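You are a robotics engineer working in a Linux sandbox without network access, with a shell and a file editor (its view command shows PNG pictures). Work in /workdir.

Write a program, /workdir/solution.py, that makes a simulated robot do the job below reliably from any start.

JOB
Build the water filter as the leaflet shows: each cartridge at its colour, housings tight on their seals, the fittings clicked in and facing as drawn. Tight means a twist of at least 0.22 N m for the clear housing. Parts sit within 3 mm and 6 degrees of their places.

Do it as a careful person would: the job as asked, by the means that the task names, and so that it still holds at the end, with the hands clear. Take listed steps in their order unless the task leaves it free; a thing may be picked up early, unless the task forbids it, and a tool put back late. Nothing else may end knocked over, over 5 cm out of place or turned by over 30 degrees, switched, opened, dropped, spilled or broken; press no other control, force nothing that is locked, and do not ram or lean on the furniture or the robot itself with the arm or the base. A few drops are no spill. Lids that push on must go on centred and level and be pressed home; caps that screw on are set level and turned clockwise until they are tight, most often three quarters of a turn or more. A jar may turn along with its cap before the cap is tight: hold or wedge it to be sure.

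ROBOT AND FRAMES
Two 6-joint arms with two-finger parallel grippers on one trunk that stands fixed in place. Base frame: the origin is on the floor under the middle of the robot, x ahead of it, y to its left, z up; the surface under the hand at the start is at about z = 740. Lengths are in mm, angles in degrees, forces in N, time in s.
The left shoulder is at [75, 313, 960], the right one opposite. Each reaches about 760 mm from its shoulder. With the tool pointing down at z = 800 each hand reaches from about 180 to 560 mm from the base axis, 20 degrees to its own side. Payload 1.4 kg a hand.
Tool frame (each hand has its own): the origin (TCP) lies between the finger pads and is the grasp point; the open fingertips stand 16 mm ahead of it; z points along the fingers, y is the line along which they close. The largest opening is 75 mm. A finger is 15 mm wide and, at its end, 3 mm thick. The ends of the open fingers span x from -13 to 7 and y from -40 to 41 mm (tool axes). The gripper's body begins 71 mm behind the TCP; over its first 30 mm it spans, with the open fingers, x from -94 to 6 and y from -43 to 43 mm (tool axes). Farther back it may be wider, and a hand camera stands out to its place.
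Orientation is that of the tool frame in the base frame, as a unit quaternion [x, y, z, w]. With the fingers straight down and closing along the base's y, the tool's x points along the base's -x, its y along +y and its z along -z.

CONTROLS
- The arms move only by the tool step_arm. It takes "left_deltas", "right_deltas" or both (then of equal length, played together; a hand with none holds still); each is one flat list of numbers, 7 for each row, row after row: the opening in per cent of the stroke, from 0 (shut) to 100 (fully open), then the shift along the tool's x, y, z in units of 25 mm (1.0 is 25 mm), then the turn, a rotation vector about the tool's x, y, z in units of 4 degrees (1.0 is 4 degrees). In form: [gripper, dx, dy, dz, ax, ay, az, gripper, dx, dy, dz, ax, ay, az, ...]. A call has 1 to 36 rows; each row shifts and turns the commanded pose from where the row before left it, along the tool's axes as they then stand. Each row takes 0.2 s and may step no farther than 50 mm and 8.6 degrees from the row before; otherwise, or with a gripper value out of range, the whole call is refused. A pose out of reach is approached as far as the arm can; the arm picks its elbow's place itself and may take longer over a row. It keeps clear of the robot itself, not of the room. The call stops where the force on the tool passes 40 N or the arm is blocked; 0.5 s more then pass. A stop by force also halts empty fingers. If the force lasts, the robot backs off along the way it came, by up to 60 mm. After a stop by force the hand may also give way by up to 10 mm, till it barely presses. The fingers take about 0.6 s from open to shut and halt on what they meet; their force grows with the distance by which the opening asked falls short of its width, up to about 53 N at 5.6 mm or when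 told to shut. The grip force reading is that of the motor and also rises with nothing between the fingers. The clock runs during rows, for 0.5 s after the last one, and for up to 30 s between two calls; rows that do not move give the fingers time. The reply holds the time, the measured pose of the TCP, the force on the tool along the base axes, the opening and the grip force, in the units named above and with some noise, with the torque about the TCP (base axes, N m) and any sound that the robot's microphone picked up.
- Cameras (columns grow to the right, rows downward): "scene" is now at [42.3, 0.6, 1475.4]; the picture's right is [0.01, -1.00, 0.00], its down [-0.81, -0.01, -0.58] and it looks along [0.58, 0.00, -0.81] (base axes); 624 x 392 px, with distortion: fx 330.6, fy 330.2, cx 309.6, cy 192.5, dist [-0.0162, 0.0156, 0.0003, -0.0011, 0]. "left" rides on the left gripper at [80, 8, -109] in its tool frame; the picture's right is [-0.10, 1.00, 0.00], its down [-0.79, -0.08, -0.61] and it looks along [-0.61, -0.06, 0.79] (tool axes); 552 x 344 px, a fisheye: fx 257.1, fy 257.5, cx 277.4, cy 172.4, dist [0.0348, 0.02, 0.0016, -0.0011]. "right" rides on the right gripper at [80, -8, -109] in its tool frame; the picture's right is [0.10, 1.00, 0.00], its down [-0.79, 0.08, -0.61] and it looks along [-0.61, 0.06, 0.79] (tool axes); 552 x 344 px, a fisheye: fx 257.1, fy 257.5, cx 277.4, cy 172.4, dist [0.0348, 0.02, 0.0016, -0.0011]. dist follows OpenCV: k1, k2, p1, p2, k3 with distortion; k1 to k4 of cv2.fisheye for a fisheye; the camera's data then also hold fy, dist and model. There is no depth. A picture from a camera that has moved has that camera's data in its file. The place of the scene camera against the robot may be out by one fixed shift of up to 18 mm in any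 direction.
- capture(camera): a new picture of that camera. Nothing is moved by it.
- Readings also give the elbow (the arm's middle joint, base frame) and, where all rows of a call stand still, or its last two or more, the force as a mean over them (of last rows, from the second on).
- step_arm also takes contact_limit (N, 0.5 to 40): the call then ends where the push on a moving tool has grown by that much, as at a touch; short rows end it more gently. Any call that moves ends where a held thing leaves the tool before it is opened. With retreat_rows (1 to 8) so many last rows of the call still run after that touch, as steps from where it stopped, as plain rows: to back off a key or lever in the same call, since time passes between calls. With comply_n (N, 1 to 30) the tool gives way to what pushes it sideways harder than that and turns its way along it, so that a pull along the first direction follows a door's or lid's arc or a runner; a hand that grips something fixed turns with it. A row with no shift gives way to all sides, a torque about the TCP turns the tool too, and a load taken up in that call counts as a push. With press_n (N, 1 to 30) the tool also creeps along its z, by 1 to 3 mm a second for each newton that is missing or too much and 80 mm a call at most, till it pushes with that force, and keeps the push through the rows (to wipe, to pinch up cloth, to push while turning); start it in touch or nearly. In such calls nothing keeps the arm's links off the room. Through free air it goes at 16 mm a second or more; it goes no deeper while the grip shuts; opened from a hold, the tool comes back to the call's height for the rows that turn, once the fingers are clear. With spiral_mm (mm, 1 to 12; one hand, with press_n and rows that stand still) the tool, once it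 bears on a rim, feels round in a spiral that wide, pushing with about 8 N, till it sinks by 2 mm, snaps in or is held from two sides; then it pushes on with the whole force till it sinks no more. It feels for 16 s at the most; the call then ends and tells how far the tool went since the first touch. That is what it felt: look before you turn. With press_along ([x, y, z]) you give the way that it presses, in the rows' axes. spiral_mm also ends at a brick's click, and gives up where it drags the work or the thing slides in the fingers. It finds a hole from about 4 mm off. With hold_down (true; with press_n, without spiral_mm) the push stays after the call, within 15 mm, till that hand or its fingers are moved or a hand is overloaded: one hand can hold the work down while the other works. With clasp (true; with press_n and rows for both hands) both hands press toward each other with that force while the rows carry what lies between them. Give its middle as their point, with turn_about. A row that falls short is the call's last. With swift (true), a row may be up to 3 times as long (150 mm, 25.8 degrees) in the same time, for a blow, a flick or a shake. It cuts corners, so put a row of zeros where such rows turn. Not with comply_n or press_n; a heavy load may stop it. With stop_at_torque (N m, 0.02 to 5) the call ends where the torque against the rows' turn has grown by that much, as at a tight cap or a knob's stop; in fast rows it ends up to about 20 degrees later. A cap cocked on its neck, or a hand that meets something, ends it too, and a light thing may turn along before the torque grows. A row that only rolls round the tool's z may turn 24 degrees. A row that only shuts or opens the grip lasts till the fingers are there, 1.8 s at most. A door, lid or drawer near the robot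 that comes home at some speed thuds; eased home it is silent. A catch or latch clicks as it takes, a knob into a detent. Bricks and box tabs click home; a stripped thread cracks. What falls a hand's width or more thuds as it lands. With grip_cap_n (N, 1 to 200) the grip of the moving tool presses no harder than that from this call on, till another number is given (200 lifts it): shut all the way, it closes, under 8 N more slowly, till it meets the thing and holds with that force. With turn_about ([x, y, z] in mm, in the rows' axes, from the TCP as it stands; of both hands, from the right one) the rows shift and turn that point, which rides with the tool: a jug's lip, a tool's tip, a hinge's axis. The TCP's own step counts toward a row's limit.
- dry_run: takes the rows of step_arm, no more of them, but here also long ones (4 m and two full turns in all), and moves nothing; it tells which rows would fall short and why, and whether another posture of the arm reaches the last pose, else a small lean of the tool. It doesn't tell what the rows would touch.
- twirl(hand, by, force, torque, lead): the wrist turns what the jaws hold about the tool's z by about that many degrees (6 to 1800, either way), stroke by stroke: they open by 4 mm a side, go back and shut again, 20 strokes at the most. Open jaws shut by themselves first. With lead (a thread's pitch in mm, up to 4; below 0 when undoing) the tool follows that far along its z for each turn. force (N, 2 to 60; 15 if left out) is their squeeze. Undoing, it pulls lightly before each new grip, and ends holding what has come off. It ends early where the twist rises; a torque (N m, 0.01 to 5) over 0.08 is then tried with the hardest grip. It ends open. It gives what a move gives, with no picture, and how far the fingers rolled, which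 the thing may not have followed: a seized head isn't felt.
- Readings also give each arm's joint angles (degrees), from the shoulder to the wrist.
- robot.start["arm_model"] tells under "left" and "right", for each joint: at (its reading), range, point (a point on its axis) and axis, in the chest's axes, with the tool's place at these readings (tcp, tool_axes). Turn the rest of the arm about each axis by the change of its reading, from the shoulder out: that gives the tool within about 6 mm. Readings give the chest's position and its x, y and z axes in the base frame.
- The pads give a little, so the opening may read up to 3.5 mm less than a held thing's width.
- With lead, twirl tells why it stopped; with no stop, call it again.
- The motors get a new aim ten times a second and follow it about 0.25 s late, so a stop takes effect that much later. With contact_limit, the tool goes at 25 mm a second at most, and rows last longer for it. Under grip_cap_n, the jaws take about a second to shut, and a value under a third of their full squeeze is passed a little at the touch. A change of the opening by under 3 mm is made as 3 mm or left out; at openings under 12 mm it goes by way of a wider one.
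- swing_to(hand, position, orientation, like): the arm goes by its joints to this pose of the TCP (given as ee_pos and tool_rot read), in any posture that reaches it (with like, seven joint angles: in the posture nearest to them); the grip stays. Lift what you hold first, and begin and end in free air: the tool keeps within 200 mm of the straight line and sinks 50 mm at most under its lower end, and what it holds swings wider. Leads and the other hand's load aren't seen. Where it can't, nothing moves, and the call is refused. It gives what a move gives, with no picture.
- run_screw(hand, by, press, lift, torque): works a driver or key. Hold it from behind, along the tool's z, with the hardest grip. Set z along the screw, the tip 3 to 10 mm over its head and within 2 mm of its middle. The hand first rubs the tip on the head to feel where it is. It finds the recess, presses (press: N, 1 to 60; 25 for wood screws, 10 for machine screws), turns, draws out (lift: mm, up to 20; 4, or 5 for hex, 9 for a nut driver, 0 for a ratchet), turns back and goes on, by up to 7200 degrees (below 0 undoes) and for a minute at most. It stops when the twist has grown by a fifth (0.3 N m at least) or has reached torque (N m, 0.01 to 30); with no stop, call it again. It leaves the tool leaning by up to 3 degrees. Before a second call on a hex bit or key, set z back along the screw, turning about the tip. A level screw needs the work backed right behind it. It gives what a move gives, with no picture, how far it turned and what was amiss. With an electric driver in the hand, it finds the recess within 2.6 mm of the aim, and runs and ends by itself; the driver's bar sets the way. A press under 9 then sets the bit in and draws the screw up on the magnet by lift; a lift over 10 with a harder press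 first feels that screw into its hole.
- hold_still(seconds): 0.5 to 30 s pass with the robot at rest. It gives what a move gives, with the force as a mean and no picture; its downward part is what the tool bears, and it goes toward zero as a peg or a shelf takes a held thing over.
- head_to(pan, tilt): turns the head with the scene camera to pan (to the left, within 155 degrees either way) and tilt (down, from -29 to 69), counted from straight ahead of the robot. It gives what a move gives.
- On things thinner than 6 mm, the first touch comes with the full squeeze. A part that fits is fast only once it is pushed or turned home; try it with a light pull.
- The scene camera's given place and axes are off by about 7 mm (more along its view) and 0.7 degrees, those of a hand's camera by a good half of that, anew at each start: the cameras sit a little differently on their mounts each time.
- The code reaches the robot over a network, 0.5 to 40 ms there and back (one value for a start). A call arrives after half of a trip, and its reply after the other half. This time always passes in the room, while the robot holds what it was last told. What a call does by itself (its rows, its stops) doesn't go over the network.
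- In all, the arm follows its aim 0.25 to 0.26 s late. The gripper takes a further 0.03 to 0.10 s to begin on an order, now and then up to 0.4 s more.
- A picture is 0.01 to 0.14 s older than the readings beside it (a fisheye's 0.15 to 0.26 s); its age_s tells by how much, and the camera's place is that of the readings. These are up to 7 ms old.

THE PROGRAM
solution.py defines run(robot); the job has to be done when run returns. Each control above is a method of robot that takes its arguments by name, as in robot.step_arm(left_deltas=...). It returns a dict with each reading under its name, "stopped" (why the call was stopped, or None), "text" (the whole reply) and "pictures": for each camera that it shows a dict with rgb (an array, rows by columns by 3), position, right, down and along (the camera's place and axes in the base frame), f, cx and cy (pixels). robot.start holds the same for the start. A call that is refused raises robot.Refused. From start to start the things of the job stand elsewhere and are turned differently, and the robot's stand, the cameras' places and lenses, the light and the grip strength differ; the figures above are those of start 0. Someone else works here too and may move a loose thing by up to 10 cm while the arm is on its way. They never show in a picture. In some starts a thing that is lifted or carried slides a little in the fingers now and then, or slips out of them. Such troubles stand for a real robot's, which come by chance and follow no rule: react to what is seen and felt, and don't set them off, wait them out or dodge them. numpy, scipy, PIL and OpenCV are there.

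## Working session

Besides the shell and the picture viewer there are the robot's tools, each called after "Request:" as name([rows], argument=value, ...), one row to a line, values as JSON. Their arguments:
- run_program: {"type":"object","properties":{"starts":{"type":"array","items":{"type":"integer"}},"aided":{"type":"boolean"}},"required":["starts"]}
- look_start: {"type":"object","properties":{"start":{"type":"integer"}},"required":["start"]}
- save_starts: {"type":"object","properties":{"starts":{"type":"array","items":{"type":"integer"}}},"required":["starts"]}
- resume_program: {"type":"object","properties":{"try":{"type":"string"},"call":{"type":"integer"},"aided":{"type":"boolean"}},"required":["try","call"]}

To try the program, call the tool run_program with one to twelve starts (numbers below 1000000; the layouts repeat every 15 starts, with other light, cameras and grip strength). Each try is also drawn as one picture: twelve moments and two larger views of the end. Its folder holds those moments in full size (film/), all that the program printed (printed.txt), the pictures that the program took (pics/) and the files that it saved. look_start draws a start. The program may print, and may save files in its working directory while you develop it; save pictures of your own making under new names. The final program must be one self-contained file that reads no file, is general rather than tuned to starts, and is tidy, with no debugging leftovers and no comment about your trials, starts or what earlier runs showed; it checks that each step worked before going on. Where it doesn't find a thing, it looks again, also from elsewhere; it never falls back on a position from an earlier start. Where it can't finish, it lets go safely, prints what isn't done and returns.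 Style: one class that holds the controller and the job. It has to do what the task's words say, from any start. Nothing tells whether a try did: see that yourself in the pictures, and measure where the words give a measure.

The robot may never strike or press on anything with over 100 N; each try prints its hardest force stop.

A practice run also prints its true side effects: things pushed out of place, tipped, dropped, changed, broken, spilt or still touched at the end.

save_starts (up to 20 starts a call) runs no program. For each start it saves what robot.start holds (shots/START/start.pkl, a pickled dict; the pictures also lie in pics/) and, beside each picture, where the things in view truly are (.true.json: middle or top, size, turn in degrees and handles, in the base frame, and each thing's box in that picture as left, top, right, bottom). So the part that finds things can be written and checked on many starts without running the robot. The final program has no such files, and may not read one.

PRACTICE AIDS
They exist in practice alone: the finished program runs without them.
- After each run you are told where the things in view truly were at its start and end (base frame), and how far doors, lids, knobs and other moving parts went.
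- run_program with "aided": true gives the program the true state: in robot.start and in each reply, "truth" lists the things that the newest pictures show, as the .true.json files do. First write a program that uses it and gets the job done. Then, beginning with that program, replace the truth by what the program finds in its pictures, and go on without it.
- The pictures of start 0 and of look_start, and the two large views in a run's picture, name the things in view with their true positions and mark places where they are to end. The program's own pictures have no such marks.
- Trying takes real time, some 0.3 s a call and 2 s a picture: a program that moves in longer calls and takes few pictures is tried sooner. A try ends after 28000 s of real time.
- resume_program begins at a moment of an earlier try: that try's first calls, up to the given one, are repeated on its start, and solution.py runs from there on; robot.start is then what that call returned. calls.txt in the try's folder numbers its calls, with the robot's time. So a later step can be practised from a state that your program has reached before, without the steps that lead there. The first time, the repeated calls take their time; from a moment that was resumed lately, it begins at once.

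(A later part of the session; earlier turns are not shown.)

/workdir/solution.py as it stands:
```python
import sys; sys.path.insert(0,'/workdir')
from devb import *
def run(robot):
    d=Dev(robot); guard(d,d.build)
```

```bash
cd /workdir; ls; cat build.sh; cat ed.py; wc -l src/*; cat final.py
```

```text
__pycache__
ba.py
build.sh
bund.py
dbg.py
dev2.py
devb.py
devlib.py
ed.py
fb.py
final.py
geo.py
kin.py
lg.sh
mdl.py
mock.py
mont.py
off.py
out.txt
pics
plot.py
runs
shots
solution.py
src
start0
t1.py
t10.py
t11.py
t12.py
t13.py
t14.py
t15.py
t16.py
t17.py
t2.py
t20.py
t21.py
t22.py
t23.py
t24.py
t25.py
t26.py
t27.py
t28.py
t29.py
t3.py
t30.py
t31.py
t32.py
t33.py
t34.py
t35.py
t36.py
t4.py
t40.py
t41.py
t42.py
t43.py
t44.py
t45.py
t46.py
t47.py
t48.py
t49.py
t5.py
t50.py
t51.py
t52.py
t53.py
t54.py
t55.py
t56.py
t57.py
t58.py
t59.py
t6.py
t60.py
t61.py
t62.py
t63.py
t64.py
t65.py
t66.py
t67.py
t68.py
t69.py
t7.py
t70.py
t71.py
t72.py
t73.py
t8.py
t9.py
tmp
unused.py
vis.py
#!/bin/bash
cd /workdir; cat src/[a-z]_*.py > fb.py
def sub(f,a,b):
    s=open(f).read(); assert s.count(a)==1,(f,a,s.count(a)); open(f,'w').write(s.replace(a,b))
G,S,P,V,A,M,N=['src/'+x+'.py' for x in 'a_geo b_shape c_parts d_vision e_arm m_class n_job'.split()]
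   91 src/a_geo.py
  106 src/b_shape.py
  164 src/c_parts.py
  164 src/d_vision.py
  179 src/e_arm.py
  311 src/m_class.py
  695 src/n_job.py
 1710 total
"strip the development hooks: python final.py [srcdir] > solution.py"
import ast,sys,glob,re
src=''.join(open(f).read() for f in sorted(glob.glob((sys.argv[1] if len(sys.argv)>1 else 'src')+'/[a-z]_*.py')))
lines=src.split('\n'); drop=set()
for node in ast.walk(ast.parse(src)):
    if isinstance(node,ast.Expr) and isinstance(node.value,ast.Call) and isinstance(node.value.func,ast.Attribute) and node.value.func.attr in('say','show','checkpoint'):
        drop|=set(range(node.lineno-1,node.end_lineno))
    if isinstance(node,ast.Assign) and isinstance(node.targets[0],ast.Attribute) and node.targets[0].attr=='drawn':
        drop|=set(range(node.lineno-1,node.end_lineno))
out='\n'.join(l for i,l in enumerate(lines) if i not in drop).replace(' and self.screw:',':')
out=out.replace("        seat = self.landmark(view, name, arm.held) @ inverse(self.things[name]) @ goal\n        return seat\n","        return self.landmark(view, name, arm.held) @ inverse(self.things[name]) @ goal\n")
out=re.sub(r"miss = (self\.settle\(arm, (line, \.25|at\(first\)))",r"\1",out)
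out=out.rstrip('\n')+'\n\n\ndef run(robot):\n    FilterBuilder(robot).build()\n'
ast.parse(out); sys.stdout.write(out)
```

```bash
cd /workdir; python final.py > solution.py; wc solution.py; grep -n "def \|^class \|^[A-Z_]* = " solution.py | head -300
```

```text
 1683 11108 86572 solution.py
18:UP = np.array([0.0, 0.0, 1.0])
21:def unit(v):
26:def pose(at=(0, 0, 0), turn=(0, 0, 0)):
34:def frame(at, axes):
39:def upright(x, y, z, yaw=0.0):
43:def inverse(T):
47:def carry(T, points):
51:def nudge(T, step):
58:def shifted(T, by):
62:def gap(A, B):
68:def heading(v):
72:def wrap(angle, period=360.0):
76:def tilt(T):
80:def tool_at(at, yaw=0.0, pitch=0.0, lean=0.0):
86:def between(A, B, step=25.0, turn=5.0):
100:CUES = {"any": (0, 0, 0), "bright": (.33, .33, .33), "dark": (-.33, -.33, -.33),
103:CUE_WEIGHTS = np.array(list(CUES.values()), np.float32)
106:def bits(points, tangent, facing, radius, limit, cue, both_ways=True):
117:def spaced(a, b, n):
121:def spokes(n):
126:def rim(z, r, side, cue, n=36, fillet=0.0):
132:def ring(z, r, cue, n=24, facing=0):
138:def tube(a, b, r, cue, n):
142:def wall(z0, z1, r, cue, n):
146:def cylinder(z0, z1, r, cue, n=36, fillet=0.0):
151:def hoop(z, outer, inner, thickness, cue, n=40):
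158:def bend(z, r, tube_radius, cue):
165:def sides_of(a, b, z):
170:def patch(z, a, b, cue):
175:def slab(z, a, b, side, fillet, cue):
181:def put(T, *models):
187:def stand(T, solids):
204:TABLE = 740.0
206:NECKS = (-85.0, 0.0, 85.0)
207:SOCKETS = {"elbow": (-160, 30), "gauge": (-160, -28), "spout": (160, 30), "wheel": (160, -28)}
209:BASE = np.concatenate([
219:BASE_SOLIDS = [*((x, 0, DECK, top, r) for x in NECKS for top, r in ((NECK_TOP, 22), (60, 6))),
223:SIZES = {"base": (190, 55, DECK), "left": (120, 135, 12), "right": (120, 110, 12)}
224:FIXTURES = {name: BASE if name == "base" else np.r_[slab(z, a, b, 1, 2, "orange"), slab(0, a, b, -1, 2, "orange")]
226:CALIBRATION_VIEWS = (  # the thing (None: the hand's board), x on it, distance, yaw, pitch and lean for the left hand
233:def cartridge(cue, radius):
239:def stem(cue):
256:USUAL = dict(round=True, clicks=False, stem=BASE[:0], droop=0, depth=3, squeeze=200, weight=0, entry=12.6, hop=2,
258:FITTING = dict(round=False, clicks=True, rolls=(-90, 90), rest=14, holder=[(0, 0, -2, 12, 11)])
259:KINDS = {name: Record(**{**USUAL, "name": name, **facts}) for name, facts in {
304:def variant(name, **facts):
308:KNOB = variant("housing", grip=(0, 0, 129.5), depth=9, width=33, gape=56)
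309:FALLEN = {**KINDS,    # a fallen spout is taken by its tube, and a fallen seal by its wall
313:LEAFLET = [  # step by step, what goes where on the base
319:STEPS = [item for step in LEAFLET for item in step]
321:HOPS = [(0, 0), (1, 0), (-1, 0), (0, 1), (0, -1), (2, 0), (-2, 0), (1, 1), (-1, -1), (1, -1), (-1, 1)]
322:TRIES = 5
324:FREE_SPOTS = [(255, 185), (230, 215), (220, 160), (280, 150)]    # on the table before the base, for the left hand
327:def middle(kind):
331:def fallen(T):
335:def settled(kind, T):
343:def lying(kind, x, y, ground, yaw, roll):
350:def bulk(kind):
356:def leeway(kind, T, shift, rise, tip, turn):
366:def make_view(picture, camera, hidden=None):
374:def project(view, points):
393:def sample(image, pixels):
399:def in_sight(view, pixels):
406:def unblocked(view, points):
420:def contour(view, model, T):
432:def on_picture(view, points, normal, tangent):
440:def contrast(step, cue):
447:def find_edges(view, pixels, out, cue, reach):
467:def measure(view, model, T, reach):
481:def fit(views, model, T, spread, reaches=(6, 4, 3, 2, 2), expected=None):
499:def by_notches(view, T):
507:def scan(view, model, poses, span, step, keep=5):
529:JOINTS = [0, 1, 3, 4, 5, 6]
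530:STIFFNESS = np.array([1.4, 1.4, 1.4, .175, .175, .175])    # motor torque for a degree of lag
531:FRICTION = np.array([.2, .8, .45, .5, .42, .25])           # lag of a moving joint
532:WRIST_LAG = 8.5                                            # with more, the arm counts as blocked
533:FLEX = .25                                                 # by how much a newton makes the tool read too low
534:BACKLASH = np.array([-.15, -.06, -.02, -.05, -.06, -.08])
535:USUAL_ERRORS = np.r_[np.zeros(12), 0, .07, .03, .25, .6, 0, 0, 0, 0, 0, -.9, 0]
536:ERROR_SPREAD = np.r_[2, 1.5, 1.5, 2.5, 2.5, 2.5, 4, 4, 4, .4, .4, .4,
538:FINGERTIP = np.array([6.5, 0, 15])
539:FINGER_EDGE = np.array([[-41.75, 1.48, -27], [-6.33, -.2, 13.78], [6.51, 0, 14.96],
543:def make_arm(start, hand):
558:def chain(arm, joints):
569:def jacobian(arm, joints):
575:def solve(arm, target, joints):
588:def weight_torques(arm, joints):
596:def pushing_lag(arm, joints, point, force):
604:def misreading(errors, torques, way):
609:def meets_trunk(arm, joints):
615:def finger_model(width):
624:def gripper_cover(view, tool, width):
636:def gripper_points(width):
648:def set_errors(arm, errors):
657:def lever(offset):
664:def sighting(arm, camera, found, thing):
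673:def calibrate(arms, sightings, things):
706:class Trouble(Exception):
710:class Stopped(Trouble):
714:class Unreachable(Trouble):
718:class FilterBuilder:
719:    def __init__(self, robot):
731:    def read(self, reply):
742:    def true_joints(self, arm):
745:    def tool(self, arm):
749:    def readings_for(self, arm, poses):
759:    def send(self, arm, aims, rest=0, **options):
781:    def relax(self, arm):
790:    def follow(self, arm, poses, push=0, sway=0, rest=0, **options):
802:    def move(self, arm, *poses, step=30, turn=6, **options):
808:    def settle(self, arm, T, within=.6, height=2.5, about=(0, 0, 0), tries=10):
827:    def grip(self, arm, opening, force=200):
833:    def solids(self, but=None):
838:    def clearance(self, points, but=None):
851:    def ground(self, point):
858:    def reaches(self, arm, poses, bent=36, slack=4):
869:    def highest(self, arm, T, level, **margins):
876:    def travel(self, arm, goal):
904:    def park(self, arm):
909:    def picture(self, camera):
912:    def look(self, arm):
919:    def overview(self):
923:    def viewpoint(self, arm, target, distance, yaw=0, pitch=10, lean=0):
928:    def inspect(self, arm, target, turn=0, nearest=220):
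939:    def search(self, view, model, T, span, step, yaws, spread, keep=5, lifts=(0,), reaches=(6, 4, 3, 2, 2)):
944:    def survey(self):
965:    def shift_fixture(self, name, change):
971:    def seat_camera(self, arm):
982:    def sight(self, arm, name, x, distance, yaw, pitch, lean):
996:    def get_bearings(self):
1014:    def colour_of(self, views, T):
1023:    def find(self, kind, views, poses, span, doubted=()):
1031:        def merit(found):
1044:    def take_stock(self, views):
1058:    def attitudes(self, kind, x, y):
1069:    def without_known(self, view):
1078:    def seek(self, arm, part):
1097:    def fixture_near(self, T):
1101:    def landmark(self, view, name, held=None):
1114:    def lies_flat(self, part):
1119:    def locate(self, part, views):
1142:    def check_hold(self, arm, view):
1166:    def check_set(self, arm, part, place):
1190:    def holds(self, arm):
1194:    def hold_pose(self, kind, T, yaw, pitch):
1200:    def grip_pose(self, kind, T, facing, pitch):
1205:    def headroom(self, tool, gape):
1210:    def backed_off(self, tool, by=50):
1213:    def room_for(self, part, gape, tools):
1221:    def best_yaw(self, arm, part, T, pitch, rise, only=None):
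1236:    def plan(self, arm, part, goal):
1257:    def suits(self, arm, part, tool):
1262:    def stops(self, arm, part):
1269:        def vacant(stop):
1285:    def detour(self, arm, part):
1303:    def pinch(self, arm, part):
1322:    def grasp(self, arm, part, goal):
1356:    def lift(self, arm):
1362:    def tool_for(self, arm, T):
1370:    def height(self, arm, seat):
1374:    def aim_at(self, arm, goal):
1380:    def bring(self, arm, goal):
1391:    def sink(self, arm, line, depth):
1405:    def lower(self, arm, goal):
1429:    def put_down(self, arm, T):
1442:    def lay_seal(self, arm, goal):
1450:    def ease_seal(self, arm, part, T, seat):
1461:    def stroke(self, arm, way, opening, spot, *shifts):
1471:    def click_home(self, arm):
1481:    def let_go(self, arm, T, state):
1489:    def strokes_for(self, part):
1504:    def twist(self, arm, poses):
1514:    def screw_tight(self, part):
1520:        def at(yaw, lift=0):
1523:        def yaw_now():
1555:    def clear_way(self, arm):
1561:    def put_on(self, arm, part, goal):
1587:    def install(self, part, place):
1618:    def withdraw(self, arm):
1632:    def persist(self, action, *arguments):
1646:    def finish(self):
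1654:    def next_part(self, name):
1659:    def build(self):
1682:def run(robot):
```

```bash
cd /workdir; sed -n 1,20p solution.py; sed -n 200,362p solution.py
```

```text
"""Builds the three-stage water filter with two arms, guided by the cameras.

Lengths are in mm, angles in degrees, forces in N and torques in N m. Poses are
4 x 4 matrices. Things are found by fitting models of their outlines to the
edges in a picture; the arms are calibrated against the filter base.
"""
from contextlib import suppress
from itertools import product
from types import SimpleNamespace as Record

import cv2
import numpy as np
from scipy import ndimage
from scipy.spatial.transform import Rotation

# ---------------------------------------------------------------- geometry

UP = np.array([0.0, 0.0, 1.0])


#
# A part's frame has its origin in the middle of its lower end and z along its axis. Like
# the base's, its x points to the right and its y to the back when it faces as drawn.

TABLE = 740.0
DECK, NECK_TOP, SOCKET_TOP = 32.0, 46.0, 46.6
NECKS = (-85.0, 0.0, 85.0)
SOCKETS = {"elbow": (-160, 30), "gauge": (-160, -28), "spout": (160, 30), "wheel": (160, -28)}

BASE = np.concatenate([
    slab(DECK, 190.2, 55, 1, 4.2, "ungreen"), slab(3.8, 190.2, 55, -1, 4.2, "ungreen"),
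    put(pose((0, -42.5, 0)), patch(DECK, 17.7, 5.9, "dark")),
    put(pose((85, -42.5, 0)), patch(DECK, 17.8, 6.3, "orange")),
    *(put(pose((x, 0, 0)), cylinder(NECK_TOP, 60, 6.1, "blue", 15, 3.7), ring(44.3, 22, "bright", 27, -1))
      for x in NECKS),
    *(put(pose((*SOCKETS[name], 0)), rim(DECK, 10.1, -1, "dark", 21), wall(33, 44, 10.1, "dark", 4),
          ring(SOCKET_TOP, 4.8, "dark", 12)) for name in ("elbow", "gauge", "spout")),
    put(pose((*SOCKETS["wheel"], 0)), wall(49, 55, 3.8, "orange", 3), ring(45.5, 11.4, "dark", 23, -1))])

BASE_SOLIDS = [*((x, 0, DECK, top, r) for x in NECKS for top, r in ((NECK_TOP, 22), (60, 6))),
               *((x, y, DECK, SOCKET_TOP, 10) for x, y in SOCKETS.values()), (*SOCKETS["wheel"], DECK, 57, 4)]

# The base and each hand's board of parts: half their length and width, and their height.
SIZES = {"base": (190, 55, DECK), "left": (120, 135, 12), "right": (120, 110, 12)}
FIXTURES = {name: BASE if name == "base" else np.r_[slab(z, a, b, 1, 2, "orange"), slab(0, a, b, -1, 2, "orange")]
            for name, (a, b, z) in SIZES.items()}
CALIBRATION_VIEWS = (  # the thing (None: the hand's board), x on it, distance, yaw, pitch and lean for the left hand
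    ("base", -20, 330, -20, 15, 0), ("base", -70, 230, 0, 15, 0), ("base", -30, 230, -45, 25, 0),
    ("base", 60, 230, -45, 40, 0), ("base", 30, 240, -20, 35, 0), ("base", 0, 260, -20, 25, -15),
    ("base", 0, 260, -30, 20, 20), ("base", 0, 330, -10, 40, 0),
    (None, 0, 360, 30, 25, 0), (None, 0, 380, 0, 30, 0), (None, 0, 360, -35, 20, 0), (None, 0, 370, 0, 10, 0))


def cartridge(cue, radius):
    model = np.r_[rim(100, radius, 1, cue, fillet=1.5), rim(0, radius, -1, cue, fillet=2), wall(3, 97, radius, cue, 20)]
    return dict(model=model, hand="left", rest=12, grip=(0, 0, 78), squeeze=25, width=37, gape=62, entry=14, hop=4,
                pitches=(40, 45, 35, 50, 55), solids=[(0, 0, 0, 100, 19)])


def stem(cue):
    return np.r_[wall(1, 10, 4.8, cue, 3), rim(.6, 4.8, -1, cue, 14)]


# What is known of each kind of part:
#   model, stem     its outline, and that of the end which shows only in the hand
#   solids, holder  its bulk and that of its holder on the board, as upright cylinders
#   hand, rest      the hand that takes it, and its height over the table when on its board
#   round, droop    whether it has no facing, and how far it leans in its holder
#   grip, depth     the point to grip, and how far the TCP stays short of it
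#   width, squash   the width there, and by how much less the fingers may read
#   gape, squeeze   the opening beforehand, and the grip's force
#   pitches         the hand's pitches in the order of preference (least_pitch: the least allowed)
#   entry, hop      the height over its seat at which it begins to go on, and the step for feeling about there
#   pushes, clicks  the forces that ease it on, and whether it clicks home
#   rolls           the angles about its x axis at which it may lie after a fall
ACROSS, FRONT = pose(turn=(0, -90, 0)), pose(turn=(90, 0, 0))
USUAL = dict(round=True, clicks=False, stem=BASE[:0], droop=0, depth=3, squeeze=200, weight=0, entry=12.6, hop=2,
             pushes=(2, 4), rolls=(-90,), least_pitch=0, squash=6, holder=[])
FITTING = dict(round=False, clicks=True, rolls=(-90, 90), rest=14, holder=[(0, 0, -2, 12, 11)])
KINDS = {name: Record(**{**USUAL, "name": name, **facts}) for name, facts in {
    "seal": dict(
        model=hoop(2, 27.9, 22.7, 4, "red"),
        hand="left", rest=20, grip=(0, 0, 2), depth=9, width=56, squash=33, gape=72, squeeze=6,
        pitches=(30, 20, 40, 50), entry=14, rolls=(-14,),
        solids=[(0, 0, 0, 4, 28)], holder=[(0, y, -8, 0, 4.5) for y in range(-28, 29, 7)]),
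    "white cartridge": cartridge("any", 19),
    "black cartridge": cartridge("dark", 18.6),
    "orange cartridge": cartridge("red", 18.8),
    "housing": dict(
        model=np.r_[rim(0, 27.2, -1, "blue", 48), wall(2, 9, 27.2, "blue", 3), wall(16, 105, 26, "any", 16),
                    ring(110.7, 26.4, "blue", 48, -1), rim(114, 26.4, 1, "blue", 48),
                    wall(119, 131, 16.4, "blue", 4), rim(132, 16.4, 1, "blue", 30), ring(132.8, 16, "any", 30, -1)],
        hand="right", rest=12, grip=(0, 0, 84), depth=4, width=52, gape=68, weight=1, pitches=(40, 45, 35, 50, 55),
        entry=104, hop=5, solids=[(0, 0, 0, 116, 27.5), (0, 0, 116, 134, 17)]),
    "spout": dict(
        FITTING,
        model=np.r_[rim(14.5, 9.1, -1, "any", 20), wall(16, 42, 9.1, "any", 8), ring(45, 9.1, "any", 20, -1),
                    wall(52, 112, 4.3, "any", 16), bend(114.3, 28, 4.3, "any")],
        stem=stem("any"), droop=2.6, hand="right", grip=(28, 0, 110), width=65, gape=75, pitches=(20, 25, 30),
        solids=[(0, 0, 0, 50, 9.5), (0, 0, 50, 125, 4), (12, 0, 122, 144, 9), (29, 0, 135, 148, 10),
                (46, 0, 122, 144, 9), (56, 0, 98, 125, 5)]),
    "elbow": dict(
        FITTING,
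        model=np.r_[rim(41.5, 9, 1, "any", 24), ring(41.5, 9, "any", 24, -1), wall(16, 40, 9, "any", 8),
                    rim(14.6, 9, -1, "any", 24),
                    put(pose((0, 0, 34.4)) @ ACROSS, wall(11, 21, 8, "any", 4), cylinder(22.5, 26, 5.7, "blue", 16))],
        stem=stem("any"), hand="left", grip=(-8.5, 0, 35), width=34, gape=50, pitches=(20, 30, 40),
        solids=[(0, 0, 0, 44, 9), (-17, 0, 26, 43, 9)]),
    "gauge": dict(
        FITTING,
        model=np.r_[wall(15, 23, 8.3, "orange", 3), rim(14, 8.3, -1, "orange", 20),
                    put(pose((0, 0, 46)) @ FRONT, rim(-8.5, 19.5, -1, "dark"), wall(-7, 7, 19.5, "dark", 4),
                        ring(8.8, 18.3, "bright", 36), ring(9.3, 1.7, "dark", 6)),
                    put(pose((0, 0, 46)) @ inverse(FRONT), ring(-8.8, 19.5, "dark", 36, -1))],
        stem=stem("orange"), hand="left", grip=(0, 0, 46), width=39, gape=56, pitches=(30, 20, 40),
        solids=[(0, 0, 0, 66, 10), (-11, 0, 30, 62, 10), (11, 0, 30, 62, 10)]),
    "wheel": dict(
        model=np.r_[rim(0, 10.5, -1, "blue", 24), wall(1, 12, 10.5, "blue", 3), rim(14, 16.2, -1, "blue"),
                    wall(15, 24, 16.2, "blue", 3), rim(25, 15.4, 1, "any"), ring(25, 15.4, "any", 36, -1)],
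        clicks=True, hand="right", rest=12, grip=(0, 0, 19), depth=7, width=33, gape=54, pitches=(20, 30, 40),
        entry=11, pushes=(2, 4, 7, 10, 13, 16), solids=[(0, 0, 0, 25, 17)], rolls=(-67,)),
}.items()}


def variant(name, **facts):
    return Record(**{**vars(KINDS[name]), **facts})


KNOB = variant("housing", grip=(0, 0, 129.5), depth=9, width=33, gape=56)
FALLEN = {**KINDS,    # a fallen spout is taken by its tube, and a fallen seal by its wall
          "spout": variant("spout", grip=(0, 0, 68), width=8.6, gape=40, least_pitch=70),
          "seal": variant("seal", grip=(25.3, 0, 2), depth=12, width=5, squash=4, gape=19, squeeze=18)}

LEAFLET = [  # step by step, what goes where on the base
    [("seal", (x, 0, DECK)) for x in NECKS[::-1]],
    [(colour + " cartridge", (x, 0, NECK_TOP)) for colour, x in zip(("orange", "black", "white"), NECKS[::-1])],
    [("housing", (x, 0, 42)) for x in NECKS],
    [(name, (*SOCKETS[name], 34)) for name in ("spout", "elbow")],
    [("wheel", (*SOCKETS["wheel"], 46)), ("gauge", (*SOCKETS["gauge"], 34))]]
STEPS = [item for step in LEAFLET for item in step]
THREAD_DEPTH, THREAD_TURN, TIGHT_TORQUE = 6.0, 730.0, .35
HOPS = [(0, 0), (1, 0), (-1, 0), (0, 1), (0, -1), (2, 0), (-2, 0), (1, 1), (-1, -1), (1, -1), (-1, 1)]
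TRIES = 5
HOLDER_TOP, HALF_ROOM = 26.0, 595.0
FREE_SPOTS = [(255, 185), (230, 215), (220, 160), (280, 150)]    # on the table before the base, for the left hand


def middle(kind):
    return kind.model[:, :3].mean(0)


def fallen(T):
    return tilt(T) > 8


def settled(kind, T):
    """The pose of a part for gripping it: as it lies, or set straight if it stands."""
    if fallen(T):
        return T
    T = T @ pose((0, 0, 7), (0, -kind.droop, 0)) @ pose((0, 0, -7))
    return upright(*T[:3, 3], heading(T[:3, 0]))


def lying(kind, x, y, ground, yaw, roll):
    """The pose of a part that lies on the ground with its middle over x, y."""
    _, _, _, length, radius = kind.solids[0]
    tipped = pose(turn=(roll, 0, 0))
    return upright(x, y, ground + np.abs(tipped[2, 1:3]) @ (radius, length / 2), yaw) @ tipped @ pose(-middle(kind))


def bulk(kind):
    """Points on a part's surface."""
    return np.concatenate([r * spokes(10) + (x, y, z) for x, y, z0, z1, r in kind.solids
                           for z in np.linspace(z0, z1, 2 + int((z1 - z0) / 30))])


def leeway(kind, T, shift, rise, tip, turn):
    """The covariance of a part's pose, from the sigmas of its shifts and of its turns about its middle."""
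    if not fallen(T):
        return np.array([shift, shift, rise, .5, .5, .01 if kind.round else turn])
    play = lever(T[:3, 3] - carry(T, middle(kind))) * (shift, shift, rise, tip, tip, turn)
    return play @ play.T
```

```bash
cd /workdir; cat src/n_job.py | sed -n 175,440p
```

```text
            lies += [shifted(seat, z * UP) for z in (-THREAD_DEPTH, THREAD_DEPTH)]
        elif not kind.round:
            lies += [seat @ upright(0, 0, 0, yaw) for yaw in (-12, -9, -6, -3, 3, 6, 9, 12)]
        found = max((fit([view], kind.model, T, spread, (4, 3, 2, 2)) for T in lies), key=lambda f: f.hits * f.share)
        self.say("stands", found.share, found.count, gap(seat, found.pose))
        self.show(view, [(kind.model, found.pose), view.drawn], "after")
        if found.share < .3:
            part.state = "lost"
            raise Trouble(f"the {kind.name} is not on its place")
        return found.pose, seat

    # ------------------------------------------------------------ taking

    def holds(self, arm):
        kind = arm.held.kind
        return arm.held.state == "held" and -kind.squash < arm.width - kind.width < 5

    def hold_pose(self, kind, T, yaw, pitch):
        """The tool's pose for holding a part that stands at T; only a round one leaves the yaw free."""
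        if kind.round and not fallen(T):
            T = pose(carry(T, kind.grip) - kind.grip)
        return self.grip_pose(kind, T, yaw - heading(T[:3, 0]) if kind.round else 90, pitch)

    def grip_pose(self, kind, T, facing, pitch):
        """The tool's pose for holding a part at T, with facing and pitch in the part's own frame."""
        tool = T @ tool_at(kind.grip, facing, pitch) @ pose((0, 0, -kind.depth))
        return shifted(tool, max(0, -self.headroom(tool, kind.gape)) * UP)

    def headroom(self, tool, gape):
        """How far the fingertips are from the ground."""
        tips = carry(tool, [corner + (0, y, 0) for corner in FINGER_EDGE[1:3] for y in (-gape / 2, gape / 2)])
        return min(tip[2] - self.ground(tip)[1] for tip in tips)

    def backed_off(self, tool, by=50):
        return shifted(tool @ pose((0, 0, -by)), .2 * by * UP)

    def room_for(self, part, gape, tools):
        """How far the open hand stays from other things; its fingertips need only be free."""
        points = np.array([carry(tool, gripper_points(gape)) for tool in tools])
        tips = gripper_points(gape)[:, 2] > -11
        if self.clearance(points[:, tips].reshape(-1, 3) + 5 * UP, part) < 3:
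            return 0
        return self.clearance(points[:, ~tips].reshape(-1, 3), part)

    def best_yaw(self, arm, part, T, pitch, rise, only=None):
        """The best way (or the only one allowed) to face a part at T with the hand at this pitch, and its cost."""
        ahead, options = heading(T[:3, 3] - arm.points[0]) if only is None else only, []
        for turn in range(-56, 57, 8) if part.kind.round and only is None else (0,):
            tool = self.hold_pose(part.kind, T, ahead + turn, pitch)
            poses = [self.backed_off(tool), self.backed_off(tool, 25), tool, shifted(tool, rise * UP)]
            room = self.room_for(part, part.kind.gape, poses)
            if room > 2:
                options.append((abs(turn) / 10 + max(0, 15 - room) ** 2 / 8, ahead + turn, poses))
        for bent, extra in ((58, 0), (50, 3), (38, 8)):
            for cost, yaw, poses in sorted(options, key=lambda option: option[0]):
                if self.reaches(arm, poses, bent):
                    return cost + extra, yaw
        return np.inf, None

    def plan(self, arm, part, goal):
        """How the hand is to hold the part where it is and at its goal, or at a stop on the way there."""
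        kind, options = part.kind, []
        if kind is FALLEN["seal"]:
            return self.pinch(arm, part)
        if tilt(part.pose) < 35 and kind.round or not fallen(part.pose):
            T = settled(kind, part.pose)
            for i, pitch in enumerate(kind.pitches):
                there, put_yaw = self.best_yaw(arm, part, goal, pitch, kind.entry + 22)
                if there == np.inf:
                    continue
                picks = [(None, i)]
                if kind.name == "wheel":    # round as it is, it goes on as drawn if the arm allows
                    picks.append((put_yaw + heading(T[:3, 0]) - heading(goal[:3, 0]), i - 12))
                for only, extra in picks:
                    here, pick_yaw = self.best_yaw(arm, part, T, pitch, 40, only)
                    if here < np.inf:
                        hold = inverse(T) @ self.hold_pose(kind, T, pick_yaw, pitch)
                        options.append((here + there + extra, Record(hold=hold, pitch=pitch, yaw=put_yaw, stop=None)))
        return min(options, key=lambda option: option[0])[1] if options else self.detour(arm, part)

    def suits(self, arm, part, tool):
        """Whether the hand can take or leave the part at this pose of the tool."""
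        poses = [self.backed_off(tool), tool, shifted(tool, 40 * UP)]
        return tool[2, 2] < -.3 and self.room_for(part, part.kind.gape, poses) > 2 and self.reaches(arm, poses, 45)

    def stops(self, arm, part):
        """Where a part that the hand cannot take as it is may be put down, the most helpful first."""
        kind, T = part.kind, part.pose
        turns = sorted(range(-165, 181, 15), key=abs)
        spots = [(x, y * arm.side, heading((x, y * arm.side) - arm.points[0, :2]) + turn)
                 for turn in turns for x, y in FREE_SPOTS]

        def vacant(stop):
            return self.clearance(carry(stop, bulk(kind)) + 12 * UP, part) > 10

        if kind.round:
            yield from filter(vacant, (upright(x, y, TABLE, yaw - 90) for x, y, yaw in spots))
        elif part.home is not None and (self.lies_flat(part) or not fallen(T)):
            home = self.things[arm.name] @ part.home
            off = 999 if fallen(T) else abs(wrap(heading(T[:3, 0]) - heading(home[:3, 0])))
            yield from (home @ upright(0, 0, 0, turn) for turn in turns if abs(turn) < max(off - 20, 1))
        side, roll = 1 if kind.round or T[2, 1] < 0 else -1, kind.rolls[0]
        for x, y, yaw in spots if fallen(T) else ():
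            stop = lying(kind, x, y, TABLE, yaw - 90 * side, roll * side)
            raising = self.grip_pose(kind, stop, 90 * side, max(-roll - 30, kind.least_pitch))
            if vacant(stop) and self.suits(arm, part, raising):
                yield stop

    def detour(self, arm, part):
        """A hold and a stop that bring the part nearer to standing as drawn."""
        kind = part.kind
        if kind.round:
            upward = (UP + .05 * unit(arm.points[0] - part.pose[:3, 3])) @ part.pose[:3, :3]
            part.pose = part.pose @ upright(0, 0, 0, heading(upward) + 90)
        T = settled(kind, part.pose)
        tools = [self.grip_pose(kind, T, facing, pitch) for facing in (90, -90) for pitch in range(-175, 181, 5)
                 if abs(pitch) >= kind.least_pitch]
        tools = [tool for tool in tools if self.suits(arm, part, tool)]
        for stop in self.stops(arm, part):
            for here, there in sorted(((tool, stop @ inverse(T) @ tool) for tool in tools),
                                      key=lambda pair: max(pair[0][2, 2], pair[1][2, 2])):
                between_them = [shifted(nudge(here, gap(here, there) * share), 60 * UP) for share in (0, .5, 1)]
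                if self.suits(arm, part, there) and self.reaches(arm, between_them):
                    return Record(hold=inverse(T) @ here, yaw=None, stop=stop)
        raise Unreachable(f"the {kind.name} cannot be reached")

    def pinch(self, arm, part):
        """A hold on the lowest free piece of a fallen seal's wall, and its bar as the stop."""
        kind, options, lie = part.kind, [], settled(part.kind, part.pose)
        ahead = heading(lie[:3, 3] - arm.points[0])
        for turn, side, pitch in product(range(-60, 61, 15), (90, -90), (5, 20, 35)) if part.home is not None else ():
            T = lie @ upright(0, 0, 0, ahead + turn + side - heading(lie[:3, 0]))
            spot, bar = carry(T, kind.grip), (self.things[arm.name] @ part.home)[:3, 3]
            tool = tool_at(spot, ahead + turn, pitch) @ pose((0, 0, -kind.depth))
            tool = shifted(tool, -self.headroom(tool, kind.gape + 14) * UP)
            way = Record(hold=inverse(T) @ tool, yaw=None, stop=upright(*bar, heading(bar - arm.points[0]) + side))
            height = spot[2] - carry(tool, FINGERTIP)[2]
            if height > -4 and min(self.room_for(part, gape, [tool]) for gape in (kind.width, kind.gape + 14)) > 2:
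                options.append((max(height, 2) + abs(turn) / 20 + pitch / 5, T, way))
        for _, T, way in sorted(options, key=lambda option: option[0]):
            if self.suits(arm, part, T @ way.hold) and self.reaches(arm, [way.stop @ way.hold], 45):
                part.pose = T
                return way
        raise Unreachable("the seal cannot be reached")

    def grasp(self, arm, part, goal):
        """Closes the hand on the part, in a way that suits its goal too."""
        kind = KINDS[part.kind.name]
        arm.opening = kind.gape
        views = [self.inspect(arm, carry(part.pose, middle(kind) if fallen(part.pose) else kind.solids[0][3] / 2 * UP))]
        self.locate(part, views)
        if kind.name == "wheel" and not fallen(part.pose):
            part.pose = by_notches(views[0], upright(*part.pose[:3, 3], heading(goal[:3, 0])))
        if fallen(part.pose) or kind.name == "seal" and part.pose[2, 3] < self.ground(part.pose[:3, 3])[1] + 4:
            kind = FALLEN[kind.name]
        part.kind, arm.opening = kind, kind.gape
        way = part.way = self.plan(arm, part, goal)
        self.say("plan", kind.name, "lean", tilt(part.pose @ way.hold @ pose(turn=(180, 0, 0))), way.yaw,
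                 way.stop is not None and (way.stop[:3, 3].round(), round(tilt(way.stop)), heading(way.stop[:3, 0]).round()))
        self.travel(arm, self.backed_off(part.pose @ way.hold))
        self.locate(part, views + [self.look(arm)])
        T = settled(kind, part.pose)
        tool, spot = T @ way.hold, carry(T, kind.grip)
        low = kind is FALLEN["seal"] or fallen(T) and spot[2] - self.ground(spot)[1] < 14
        if low:
            tool = shifted(tool, (7 - self.headroom(tool, kind.gape)) * UP)
        self.move(arm, self.backed_off(tool, 10), step=12)
        self.move(arm, tool, step=5)
        miss = self.settle(arm, tool, .7)
        if miss > 4:
            raise Trouble(f"the hand does not get to the {kind.name}")
        if low:
            self.move(arm, shifted(tool, -10 * UP), step=1.3, rest=1)
        self.grip(arm, 0, kind.squeeze)
        self.say("gripped", miss, gap(tool, self.tool(arm)), arm.width, self.reply[arm.name + "_finger_force"])
        part.origin, part.in_hand, part.state, arm.held = T, inverse(self.tool(arm)) @ T, "held", part
        part.in_hand[1, 3] -= carry(part.in_hand, kind.grip)[1]
        self.send(arm, [arm.joints])
        if not self.holds(arm):
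            raise Trouble(f"the hand has missed the {kind.name}")
        part.doubted = []

    def lift(self, arm):
        self.move(arm, shifted(self.tool(arm), 32 * UP), step=4)
        self.check_hold(arm, self.look(arm))

    # ------------------------------------------------------------ putting

    def tool_for(self, arm, T):
        """The tool's pose that brings the held part to T."""
        part = arm.held
        tool = T @ inverse(part.in_hand)
        if part.kind.round and part.way.yaw is not None:
            tool = T @ upright(0, 0, 0, wrap(part.way.yaw + 90 - heading(tool[:3, 1]))) @ inverse(part.in_hand)
        return tool

    def height(self, arm, seat):
        """How high the held part is over the seat."""
        return (self.tool(arm) @ arm.held.in_hand)[2, 3] - seat[2, 3]

    def aim_at(self, arm, goal):
        """Looks at the held part and at what is under it. Returns the part's seat: its goal as seen from here."""
        view, name = self.look(arm), self.fixture_near(goal)
        self.check_hold(arm, view)
        seat = self.landmark(view, name, arm.held) @ inverse(self.things[name]) @ goal
        self.show(view, [view.drawn, (arm.held.kind.model, arm.held.pose)], "hover")
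        return seat

    def bring(self, arm, goal):
        """Carries the held part to just over its goal. Returns its seat."""
        kind = arm.held.kind
        self.travel(arm, self.tool_for(arm, shifted(goal, (kind.entry + 26) * UP)))
        if kind.name == "seal":
            self.move(arm, self.tool_for(arm, shifted(goal, 21 * UP)), step=4, rest=3)
        else:
            self.check_hold(arm, self.look(arm))
            self.move(arm, self.tool_for(arm, shifted(goal, (kind.entry + 13) * UP)), step=6)
        return self.aim_at(arm, goal)

    def sink(self, arm, line, depth):
        """Lets the held part straight down from the tool pose line. Tells whether it got that deep."""
        for down in (*np.arange(6, depth, 4), depth + 2):
            self.move(arm, shifted(line, -down * UP), step=1.3, rest=1)
            if self.tool(arm)[2, 3] > line[2, 3] - down + 3.5:
                break
        for push in (0, *arm.held.kind.pushes):
            if push:
                self.follow(arm, [self.tool(arm)], push=push, rest=2)
            short = depth - (line[2, 3] - self.tool(arm)[2, 3]) + FLEX * push
            self.say("  sink", push, short, gap(line, self.tool(arm))[:2], self.F(arm), self.tr(arm.held.kind.name))
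            if short < 3:
                return np.linalg.norm(gap(line, self.tool(arm))[:2]) < 8
        return False

    def lower(self, arm, goal):
        """Lets the held part down on its goal, feeling about for the way in where it lands on a rim."""
        kind, seat = arm.held.kind, self.bring(arm, goal)
        axes = upright(0, 0, 0, heading(self.tool(arm)[:3, 2]))
        for hop in HOPS:
            line = self.tool_for(arm, shifted(seat, carry(axes, (*np.multiply(hop, kind.hop), kind.entry + 3))))
            self.move(arm, line, step=4)
            miss = self.settle(arm, line, .25 * kind.hop, 2, arm.held.in_hand[:3, 3])
            self.say("over", hop, miss, self.height(arm, seat) - kind.entry, self.tr(kind.name))
            if self.sink(arm, line, min(kind.entry, 14) + 3):
                break
            self.send(arm, [arm.joints])
            self.move(arm, shifted(self.tool(arm), (kind.entry + 7 - self.height(arm, seat)) * UP), step=3)
            seat = self.aim_at(arm, goal)
        else:
            raise Trouble(f"the {kind.name} does not go on")
        if kind.entry > 30:
            line = self.tool_for(arm, shifted(seat, 12 * UP))
            self.move(arm, line, step=6)
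            self.settle(arm, line, .8, 3, arm.held.in_hand[:3, 3], 5)
            self.sink(arm, line, 12)
        self.follow(arm, [self.tool(arm)], push=3, rest=2)
        self.say("seated", self.height(arm, seat), self.F(arm), self.tr(kind.name))
        if self.height(arm, seat) > 7:
            raise Trouble(f"the {kind.name} does not go all the way down")

    def put_down(self, arm, T):
        """Leaves the held part loose at T, in its holder or on a level top."""
        if arm.held.kind.round or fallen(T):
            self.travel(arm, self.tool_for(arm, shifted(T, 35 * UP)))
            line = self.tool_for(arm, shifted(self.aim_at(arm, T), 12 * UP))
            self.move(arm, line, step=6)
```

```bash
cd /workdir; cat src/n_job.py | sed -n 440,700p
```

```text
            self.move(arm, line, step=6)
            self.settle(arm, line, 1, 3, arm.held.in_hand[:3, 3], 5)
            self.sink(arm, line, 12)
        else:
            self.lower(arm, T)
            T = T @ pose((0, 0, 7), (0, arm.held.kind.droop, 0)) @ pose((0, 0, -7))
        self.let_go(arm, T, "loose")

    def lay_seal(self, arm, goal):
        """Works the held seal down over its neck."""
        seat = self.bring(arm, goal)
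        start = np.clip(self.height(arm, seat), 13, 18)
        self.settle(arm, self.tool_for(arm, shifted(seat, start * UP)), .6, 2.5, arm.held.in_hand[:3, 3], 5)
        self.say("over", gap(seat, self.tool(arm) @ arm.held.in_hand), self.tr("seal"))
        self.follow(arm, [self.tool_for(arm, shifted(seat, z * UP)) for z in np.linspace(start, 4.5, 19)], sway=.55)
        self.move(arm, self.tool_for(arm, shifted(seat, 4 * UP)), rest=1)

    def ease_seal(self, arm, part, T, seat):
        """Draws the edge of a seal that rests on its neck outwards, then presses both its sides down."""
        circle = carry(T, 25.2 * spokes(72) + 4 * UP)
        spot = circle[np.argmin(np.linalg.norm((circle - seat[:3, 3])[:, :2], axis=1) - .3 * circle[:, 2])]
        outward = unit((spot - seat[:3, 3]) * (1, 1, 0))
        if np.linalg.norm(gap(seat, T)[:2]) > 1.2 or tilt(T) > 15:
            self.stroke(arm, part.way, 0, spot - outward, -3 * UP, 7 * outward - 5 * UP)
        self.stroke(arm, part.way, 47, carry(seat, 12 * UP), -11 * UP)
        arm.opening = part.kind.gape
        self.move(arm, self.backed_off(self.hold_pose(part.kind, seat, part.way.yaw, part.way.pitch)), step=10, rest=2)

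    def stroke(self, arm, way, opening, spot, *shifts):
        """Sets the fingertips, so far open, down on the spot and leads them to these shifts from it."""
        tool = tool_at(spot, way.yaw, way.pitch) @ pose(-FINGERTIP)
        self.grip(arm, opening)
        self.move(arm, shifted(tool, 25 * UP), step=12)
        self.move(arm, shifted(tool, 4 * UP), step=5)
        self.settle(arm, shifted(tool, 4 * UP), .7, 2, FINGERTIP)
        self.move(arm, *(shifted(tool, by) for by in shifts), step=1.2, rest=1)
        self.say("stroked", self.tr("seal"), self.F(arm))
        self.move(arm, shifted(self.tool(arm), 25 * UP), step=8)

    def click_home(self, arm):
        """Pushes the held fitting down harder and harder. Tells whether it was heard to click."""
        tool = self.tool(arm)
        with suppress(Stopped):
            for force in range(8, 37, 4):
                if "snap" not in self.heard:
                    self.follow(arm, [tool], push=force, rest=2)
                    self.say("push", force, gap(tool, self.tool(arm)), self.F(arm), self.tr(arm.held.kind.name), self.heard)
        self.send(arm, [arm.joints], rest=1)
        return "snap" in self.heard

    def let_go(self, arm, T, state):
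        part = arm.held
        self.grip(arm, part.kind.gape)
        part.pose, part.state, arm.held = T, state, None
        self.move(arm, self.backed_off(self.tool(arm)), step=12)

    # ------------------------------------------------------------ screwing

    def strokes_for(self, part):
        """The hand, pitch and range of yaw that give the longest stroke about a housing's axis."""
        options = []
        for arm, pitch in product(self.arms.values(), (30, 37, 44, 51)):
            ahead, run = heading(part.pose[:3, 3] - arm.points[0]), []
            for yaw in ahead + np.arange(-50, 51, 10):
                tool = self.hold_pose(KNOB, part.pose, yaw, pitch)
                poses = [tool, self.backed_off(tool, 30)]
                run = run + [yaw] if self.reaches(arm, poses, 55) and self.room_for(part, KNOB.gape, poses) > 9 else []
                if len(run) > 3:
                    options.append((len(run) - pitch / 20 + (arm.name == "right"), arm, pitch, run[-1], run[0]))
        if not options:
            raise Trouble("no hand can turn the housing")
        return max(options, key=lambda option: option[0])[1:]

    def twist(self, arm, poses):
        """Turns the held knob through these poses. Tells whether the twist ended it."""
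        try:
            self.follow(arm, poses, push=3, rest=1, stop_at_torque=TIGHT_TORQUE)
        except Stopped as why:
            if "torque" not in str(why):
                raise
            return True
        return False

    def screw_tight(self, part):
        """Turns the housing clockwise by its knob until it is tight twice running. Returns the hand that did it."""
        arm, pitch, first, last = self.strokes_for(part)
        self.say("strokes", arm.name, pitch, first, last)
        self.clear_way(arm)
        arm.opening = KNOB.gape

        def at(yaw, lift=0):
            return shifted(self.hold_pose(KNOB, part.pose, yaw, pitch), lift * UP)

        def yaw_now():
            return first + wrap(heading(self.tool(arm)[:3, 1]) - 90 - first)

        self.locate(part, [self.inspect(arm, carry(part.pose, 90 * UP))])
        self.travel(arm, self.backed_off(at(first), 30))
        top = part.pose[2, 3] + THREAD_DEPTH * min(part.turned / THREAD_TURN, 1)
        tight, most = 0, part.turned + 2 * THREAD_TURN
        while tight < 2:
            if part.turned > most:
                raise Trouble("the housing does not get tight")
            self.move(arm, at(first), step=5)
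            miss = self.settle(arm, at(first), 1.2, 2)
            self.grip(arm, 0)
            self.say("regrip", miss, gap(at(first), self.tool(arm)), arm.width, self.tr("housing"))
            if abs(arm.width - KNOB.width) > 4:
                raise Trouble("the housing's knob is not in the hand")
            while tight < 2 and yaw_now() > last + 10:
                begin = yaw_now()
                stopped = self.twist(arm, [at(yaw) for yaw in np.arange(begin - 4, min(last, begin - 17), -4)])
                tight = 0 if not stopped else 2 if tight and begin - yaw_now() < 8 else 1
                part.turned += max(begin - yaw_now(), 20 * (not stopped))
                self.say("stroke", begin - yaw_now(), part.turned, tight, self.tr("housing"), self.M(arm), self.heard)
                if not stopped:
                    break
            part.pose[2, 3] = top - THREAD_DEPTH * min(part.turned / THREAD_TURN, 1)
            self.send(arm, [arm.joints])
            self.grip(arm, KNOB.gape)
            if tight < 2:
                self.follow(arm, [at(yaw, 6) for yaw in np.linspace(yaw_now(), first, 15)])
        self.move(arm, self.backed_off(self.tool(arm)), step=12)
        return arm

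    # ------------------------------------------------------------ the job

    def clear_way(self, arm):
        """Takes the other hand aside."""
        for other in self.arms.values():
            if other is not arm and self.tool(other)[1, 3] * other.side < 400:
                self.park(other)

    def put_on(self, arm, part, goal):
        """Takes the part from wherever it is to its goal and leaves it there."""
        kind = part.kind
        for _ in range(5):
            in_socket = False
            if part.state == "loose":
                self.grasp(arm, part, goal)
                in_socket = kind.clicks and part.way.stop is None and np.linalg.norm(gap(part.pose, goal)[:3]) < 5
                if not in_socket:
                    self.lift(arm)
            if part.way.stop is None:
                break
            self.put_down(arm, part.way.stop)
        else:
            raise Trouble(f"the {kind.name} cannot be set up again")
        if kind.name == "seal":
            self.lay_seal(arm, goal)
        elif in_socket:
            self.move(arm, self.tool_for(arm, upright(*part.pose[:3, 3], heading(goal[:3, 0]))), turn=1)
        else:
            self.lower(arm, goal)
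        if kind.clicks and not self.click_home(arm):
            self.let_go(arm, goal, "loose")
            raise Trouble(f"the {kind.name} does not click")
        self.let_go(arm, goal, "set")

    def install(self, part, place):
        """Does what is left of one step of the leaflet, and checks it."""
        kind, arm, goal = KINDS[part.kind.name], self.arms[part.kind.hand], self.things["base"] @ place
        self.clear_way(arm)
        if part.state == "lost":
            self.seek(arm, part)
            if kind.name == "seal" and np.linalg.norm(gap(part.pose, goal)[:2]) < 15:    # it hangs on its neck
                part.kind, part.pose, part.state = kind, goal, "set"
                part.way = self.plan(arm, part, goal)
        if part.state == "set":
            arm.opening = kind.gape
            self.travel(arm, self.backed_off(self.hold_pose(kind, part.pose, part.way.yaw, part.way.pitch)))
        else:
            self.put_on(arm, part, goal)
        T, seat = self.check_set(arm, part, place)
        if kind.name == "seal":
            for _ in range(2):
                if T[2, 3] - seat[2, 3] > 3.5 or tilt(T) > 8:
                    self.ease_seal(arm, part, T, seat)
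                    T, seat = self.check_set(arm, part, place)
        elif kind.name == "housing" and self.screw:
            T, seat = self.check_set(self.screw_tight(part), part, place @ pose(-THREAD_DEPTH * UP))
        elif not kind.round and abs(gap(seat, T)[5]) > 4.5:
            self.inspect(arm, carry(T, middle(kind)))
            T, seat = self.check_set(arm, part, place)
        if T[2, 3] - seat[2, 3] > 4.5 and part.turned < .75 * THREAD_TURN:
            raise Trouble(f"the {kind.name} is not all the way down")
        if not kind.round and abs(gap(seat, T)[5]) > 5.5:
            part.pose, part.state = T, "loose"
            raise Trouble(f"the {kind.name} does not face as drawn")
        self.say("DONE", kind.name, self.tr(kind.name), self.heard)

    def withdraw(self, arm):
        """Takes the hand up and aside, with its part if it still has it."""
        self.relax(arm)
        self.send(arm, [], rest=3)
        part = arm.held
        if part and not self.holds(arm):
            part.pose, part.state, arm.held = self.tool(arm) @ part.in_hand, "lost", None
            self.grip(arm, part.kind.gape)
        elif not part and arm.opening < 50:
            self.grip(arm, KNOB.gape)
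        tool = self.tool(arm)
        self.move(arm, self.highest(arm, tool, min(tool[2, 3] + 120, TABLE + 260), bent=20, slack=0), step=8)
        self.park(arm)

    def persist(self, action, *arguments):
        """Tries the action again and again, each time from a fresh look with the hands aside."""
        for attempt in range(TRIES):
            try:
                if attempt:
                    for arm in self.arms.values():
                        self.withdraw(arm)
                    self.survey()
                return action(*arguments)
            except (Trouble, self.robot.Refused) as why:
                trouble = Trouble(why)
                print(f"Setback at {self.reply['clock']:.0f} s: {why}.")
                self.say("TROUBLE", why)
        raise trouble

    def finish(self):
        """Puts a part that is still held back where it was taken, and the hands aside."""
        for arm in self.arms.values():
            if arm.held and self.holds(arm):
                arm.held.way.yaw = None
                self.put_down(arm, arm.held.origin)
            self.withdraw(arm)

    def next_part(self, name):
        """The part of this kind to take next: the one nearest to the middle."""
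        return min((part for part in self.parts if part.kind.name == name and part.state != "set"),
                   key=lambda part: (part.state == "lost", abs(part.pose[1, 3])))

    def build(self):
        """Works through the leaflet. A part that gives trouble waits for the others of its step."""
        todo = list(STEPS)
        try:
            self.persist(self.get_bearings)
            self.checkpoint("s0")
            for step, last_chance in product(LEAFLET, (False, True)):
                for name, place in [item for item in step if item in todo]:
                    try:
                        self.heard = ""
                        self.persist(self.install, self.next_part(name), pose(place))
                        todo.remove((name, place))
                        self.checkpoint(f"s{len(STEPS) - len(todo)}")
                    except Trouble:
                        if last_chance:
                            raise
                        self.persist(self.finish)
        except Trouble as why:
            print(f"Stopped because {why}. Not done: {', '.join(name for name, _ in todo)}.")
        try:
            self.persist(self.finish)
        except Trouble as why:
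            print(f"The hands are not clear because {why}.")
```

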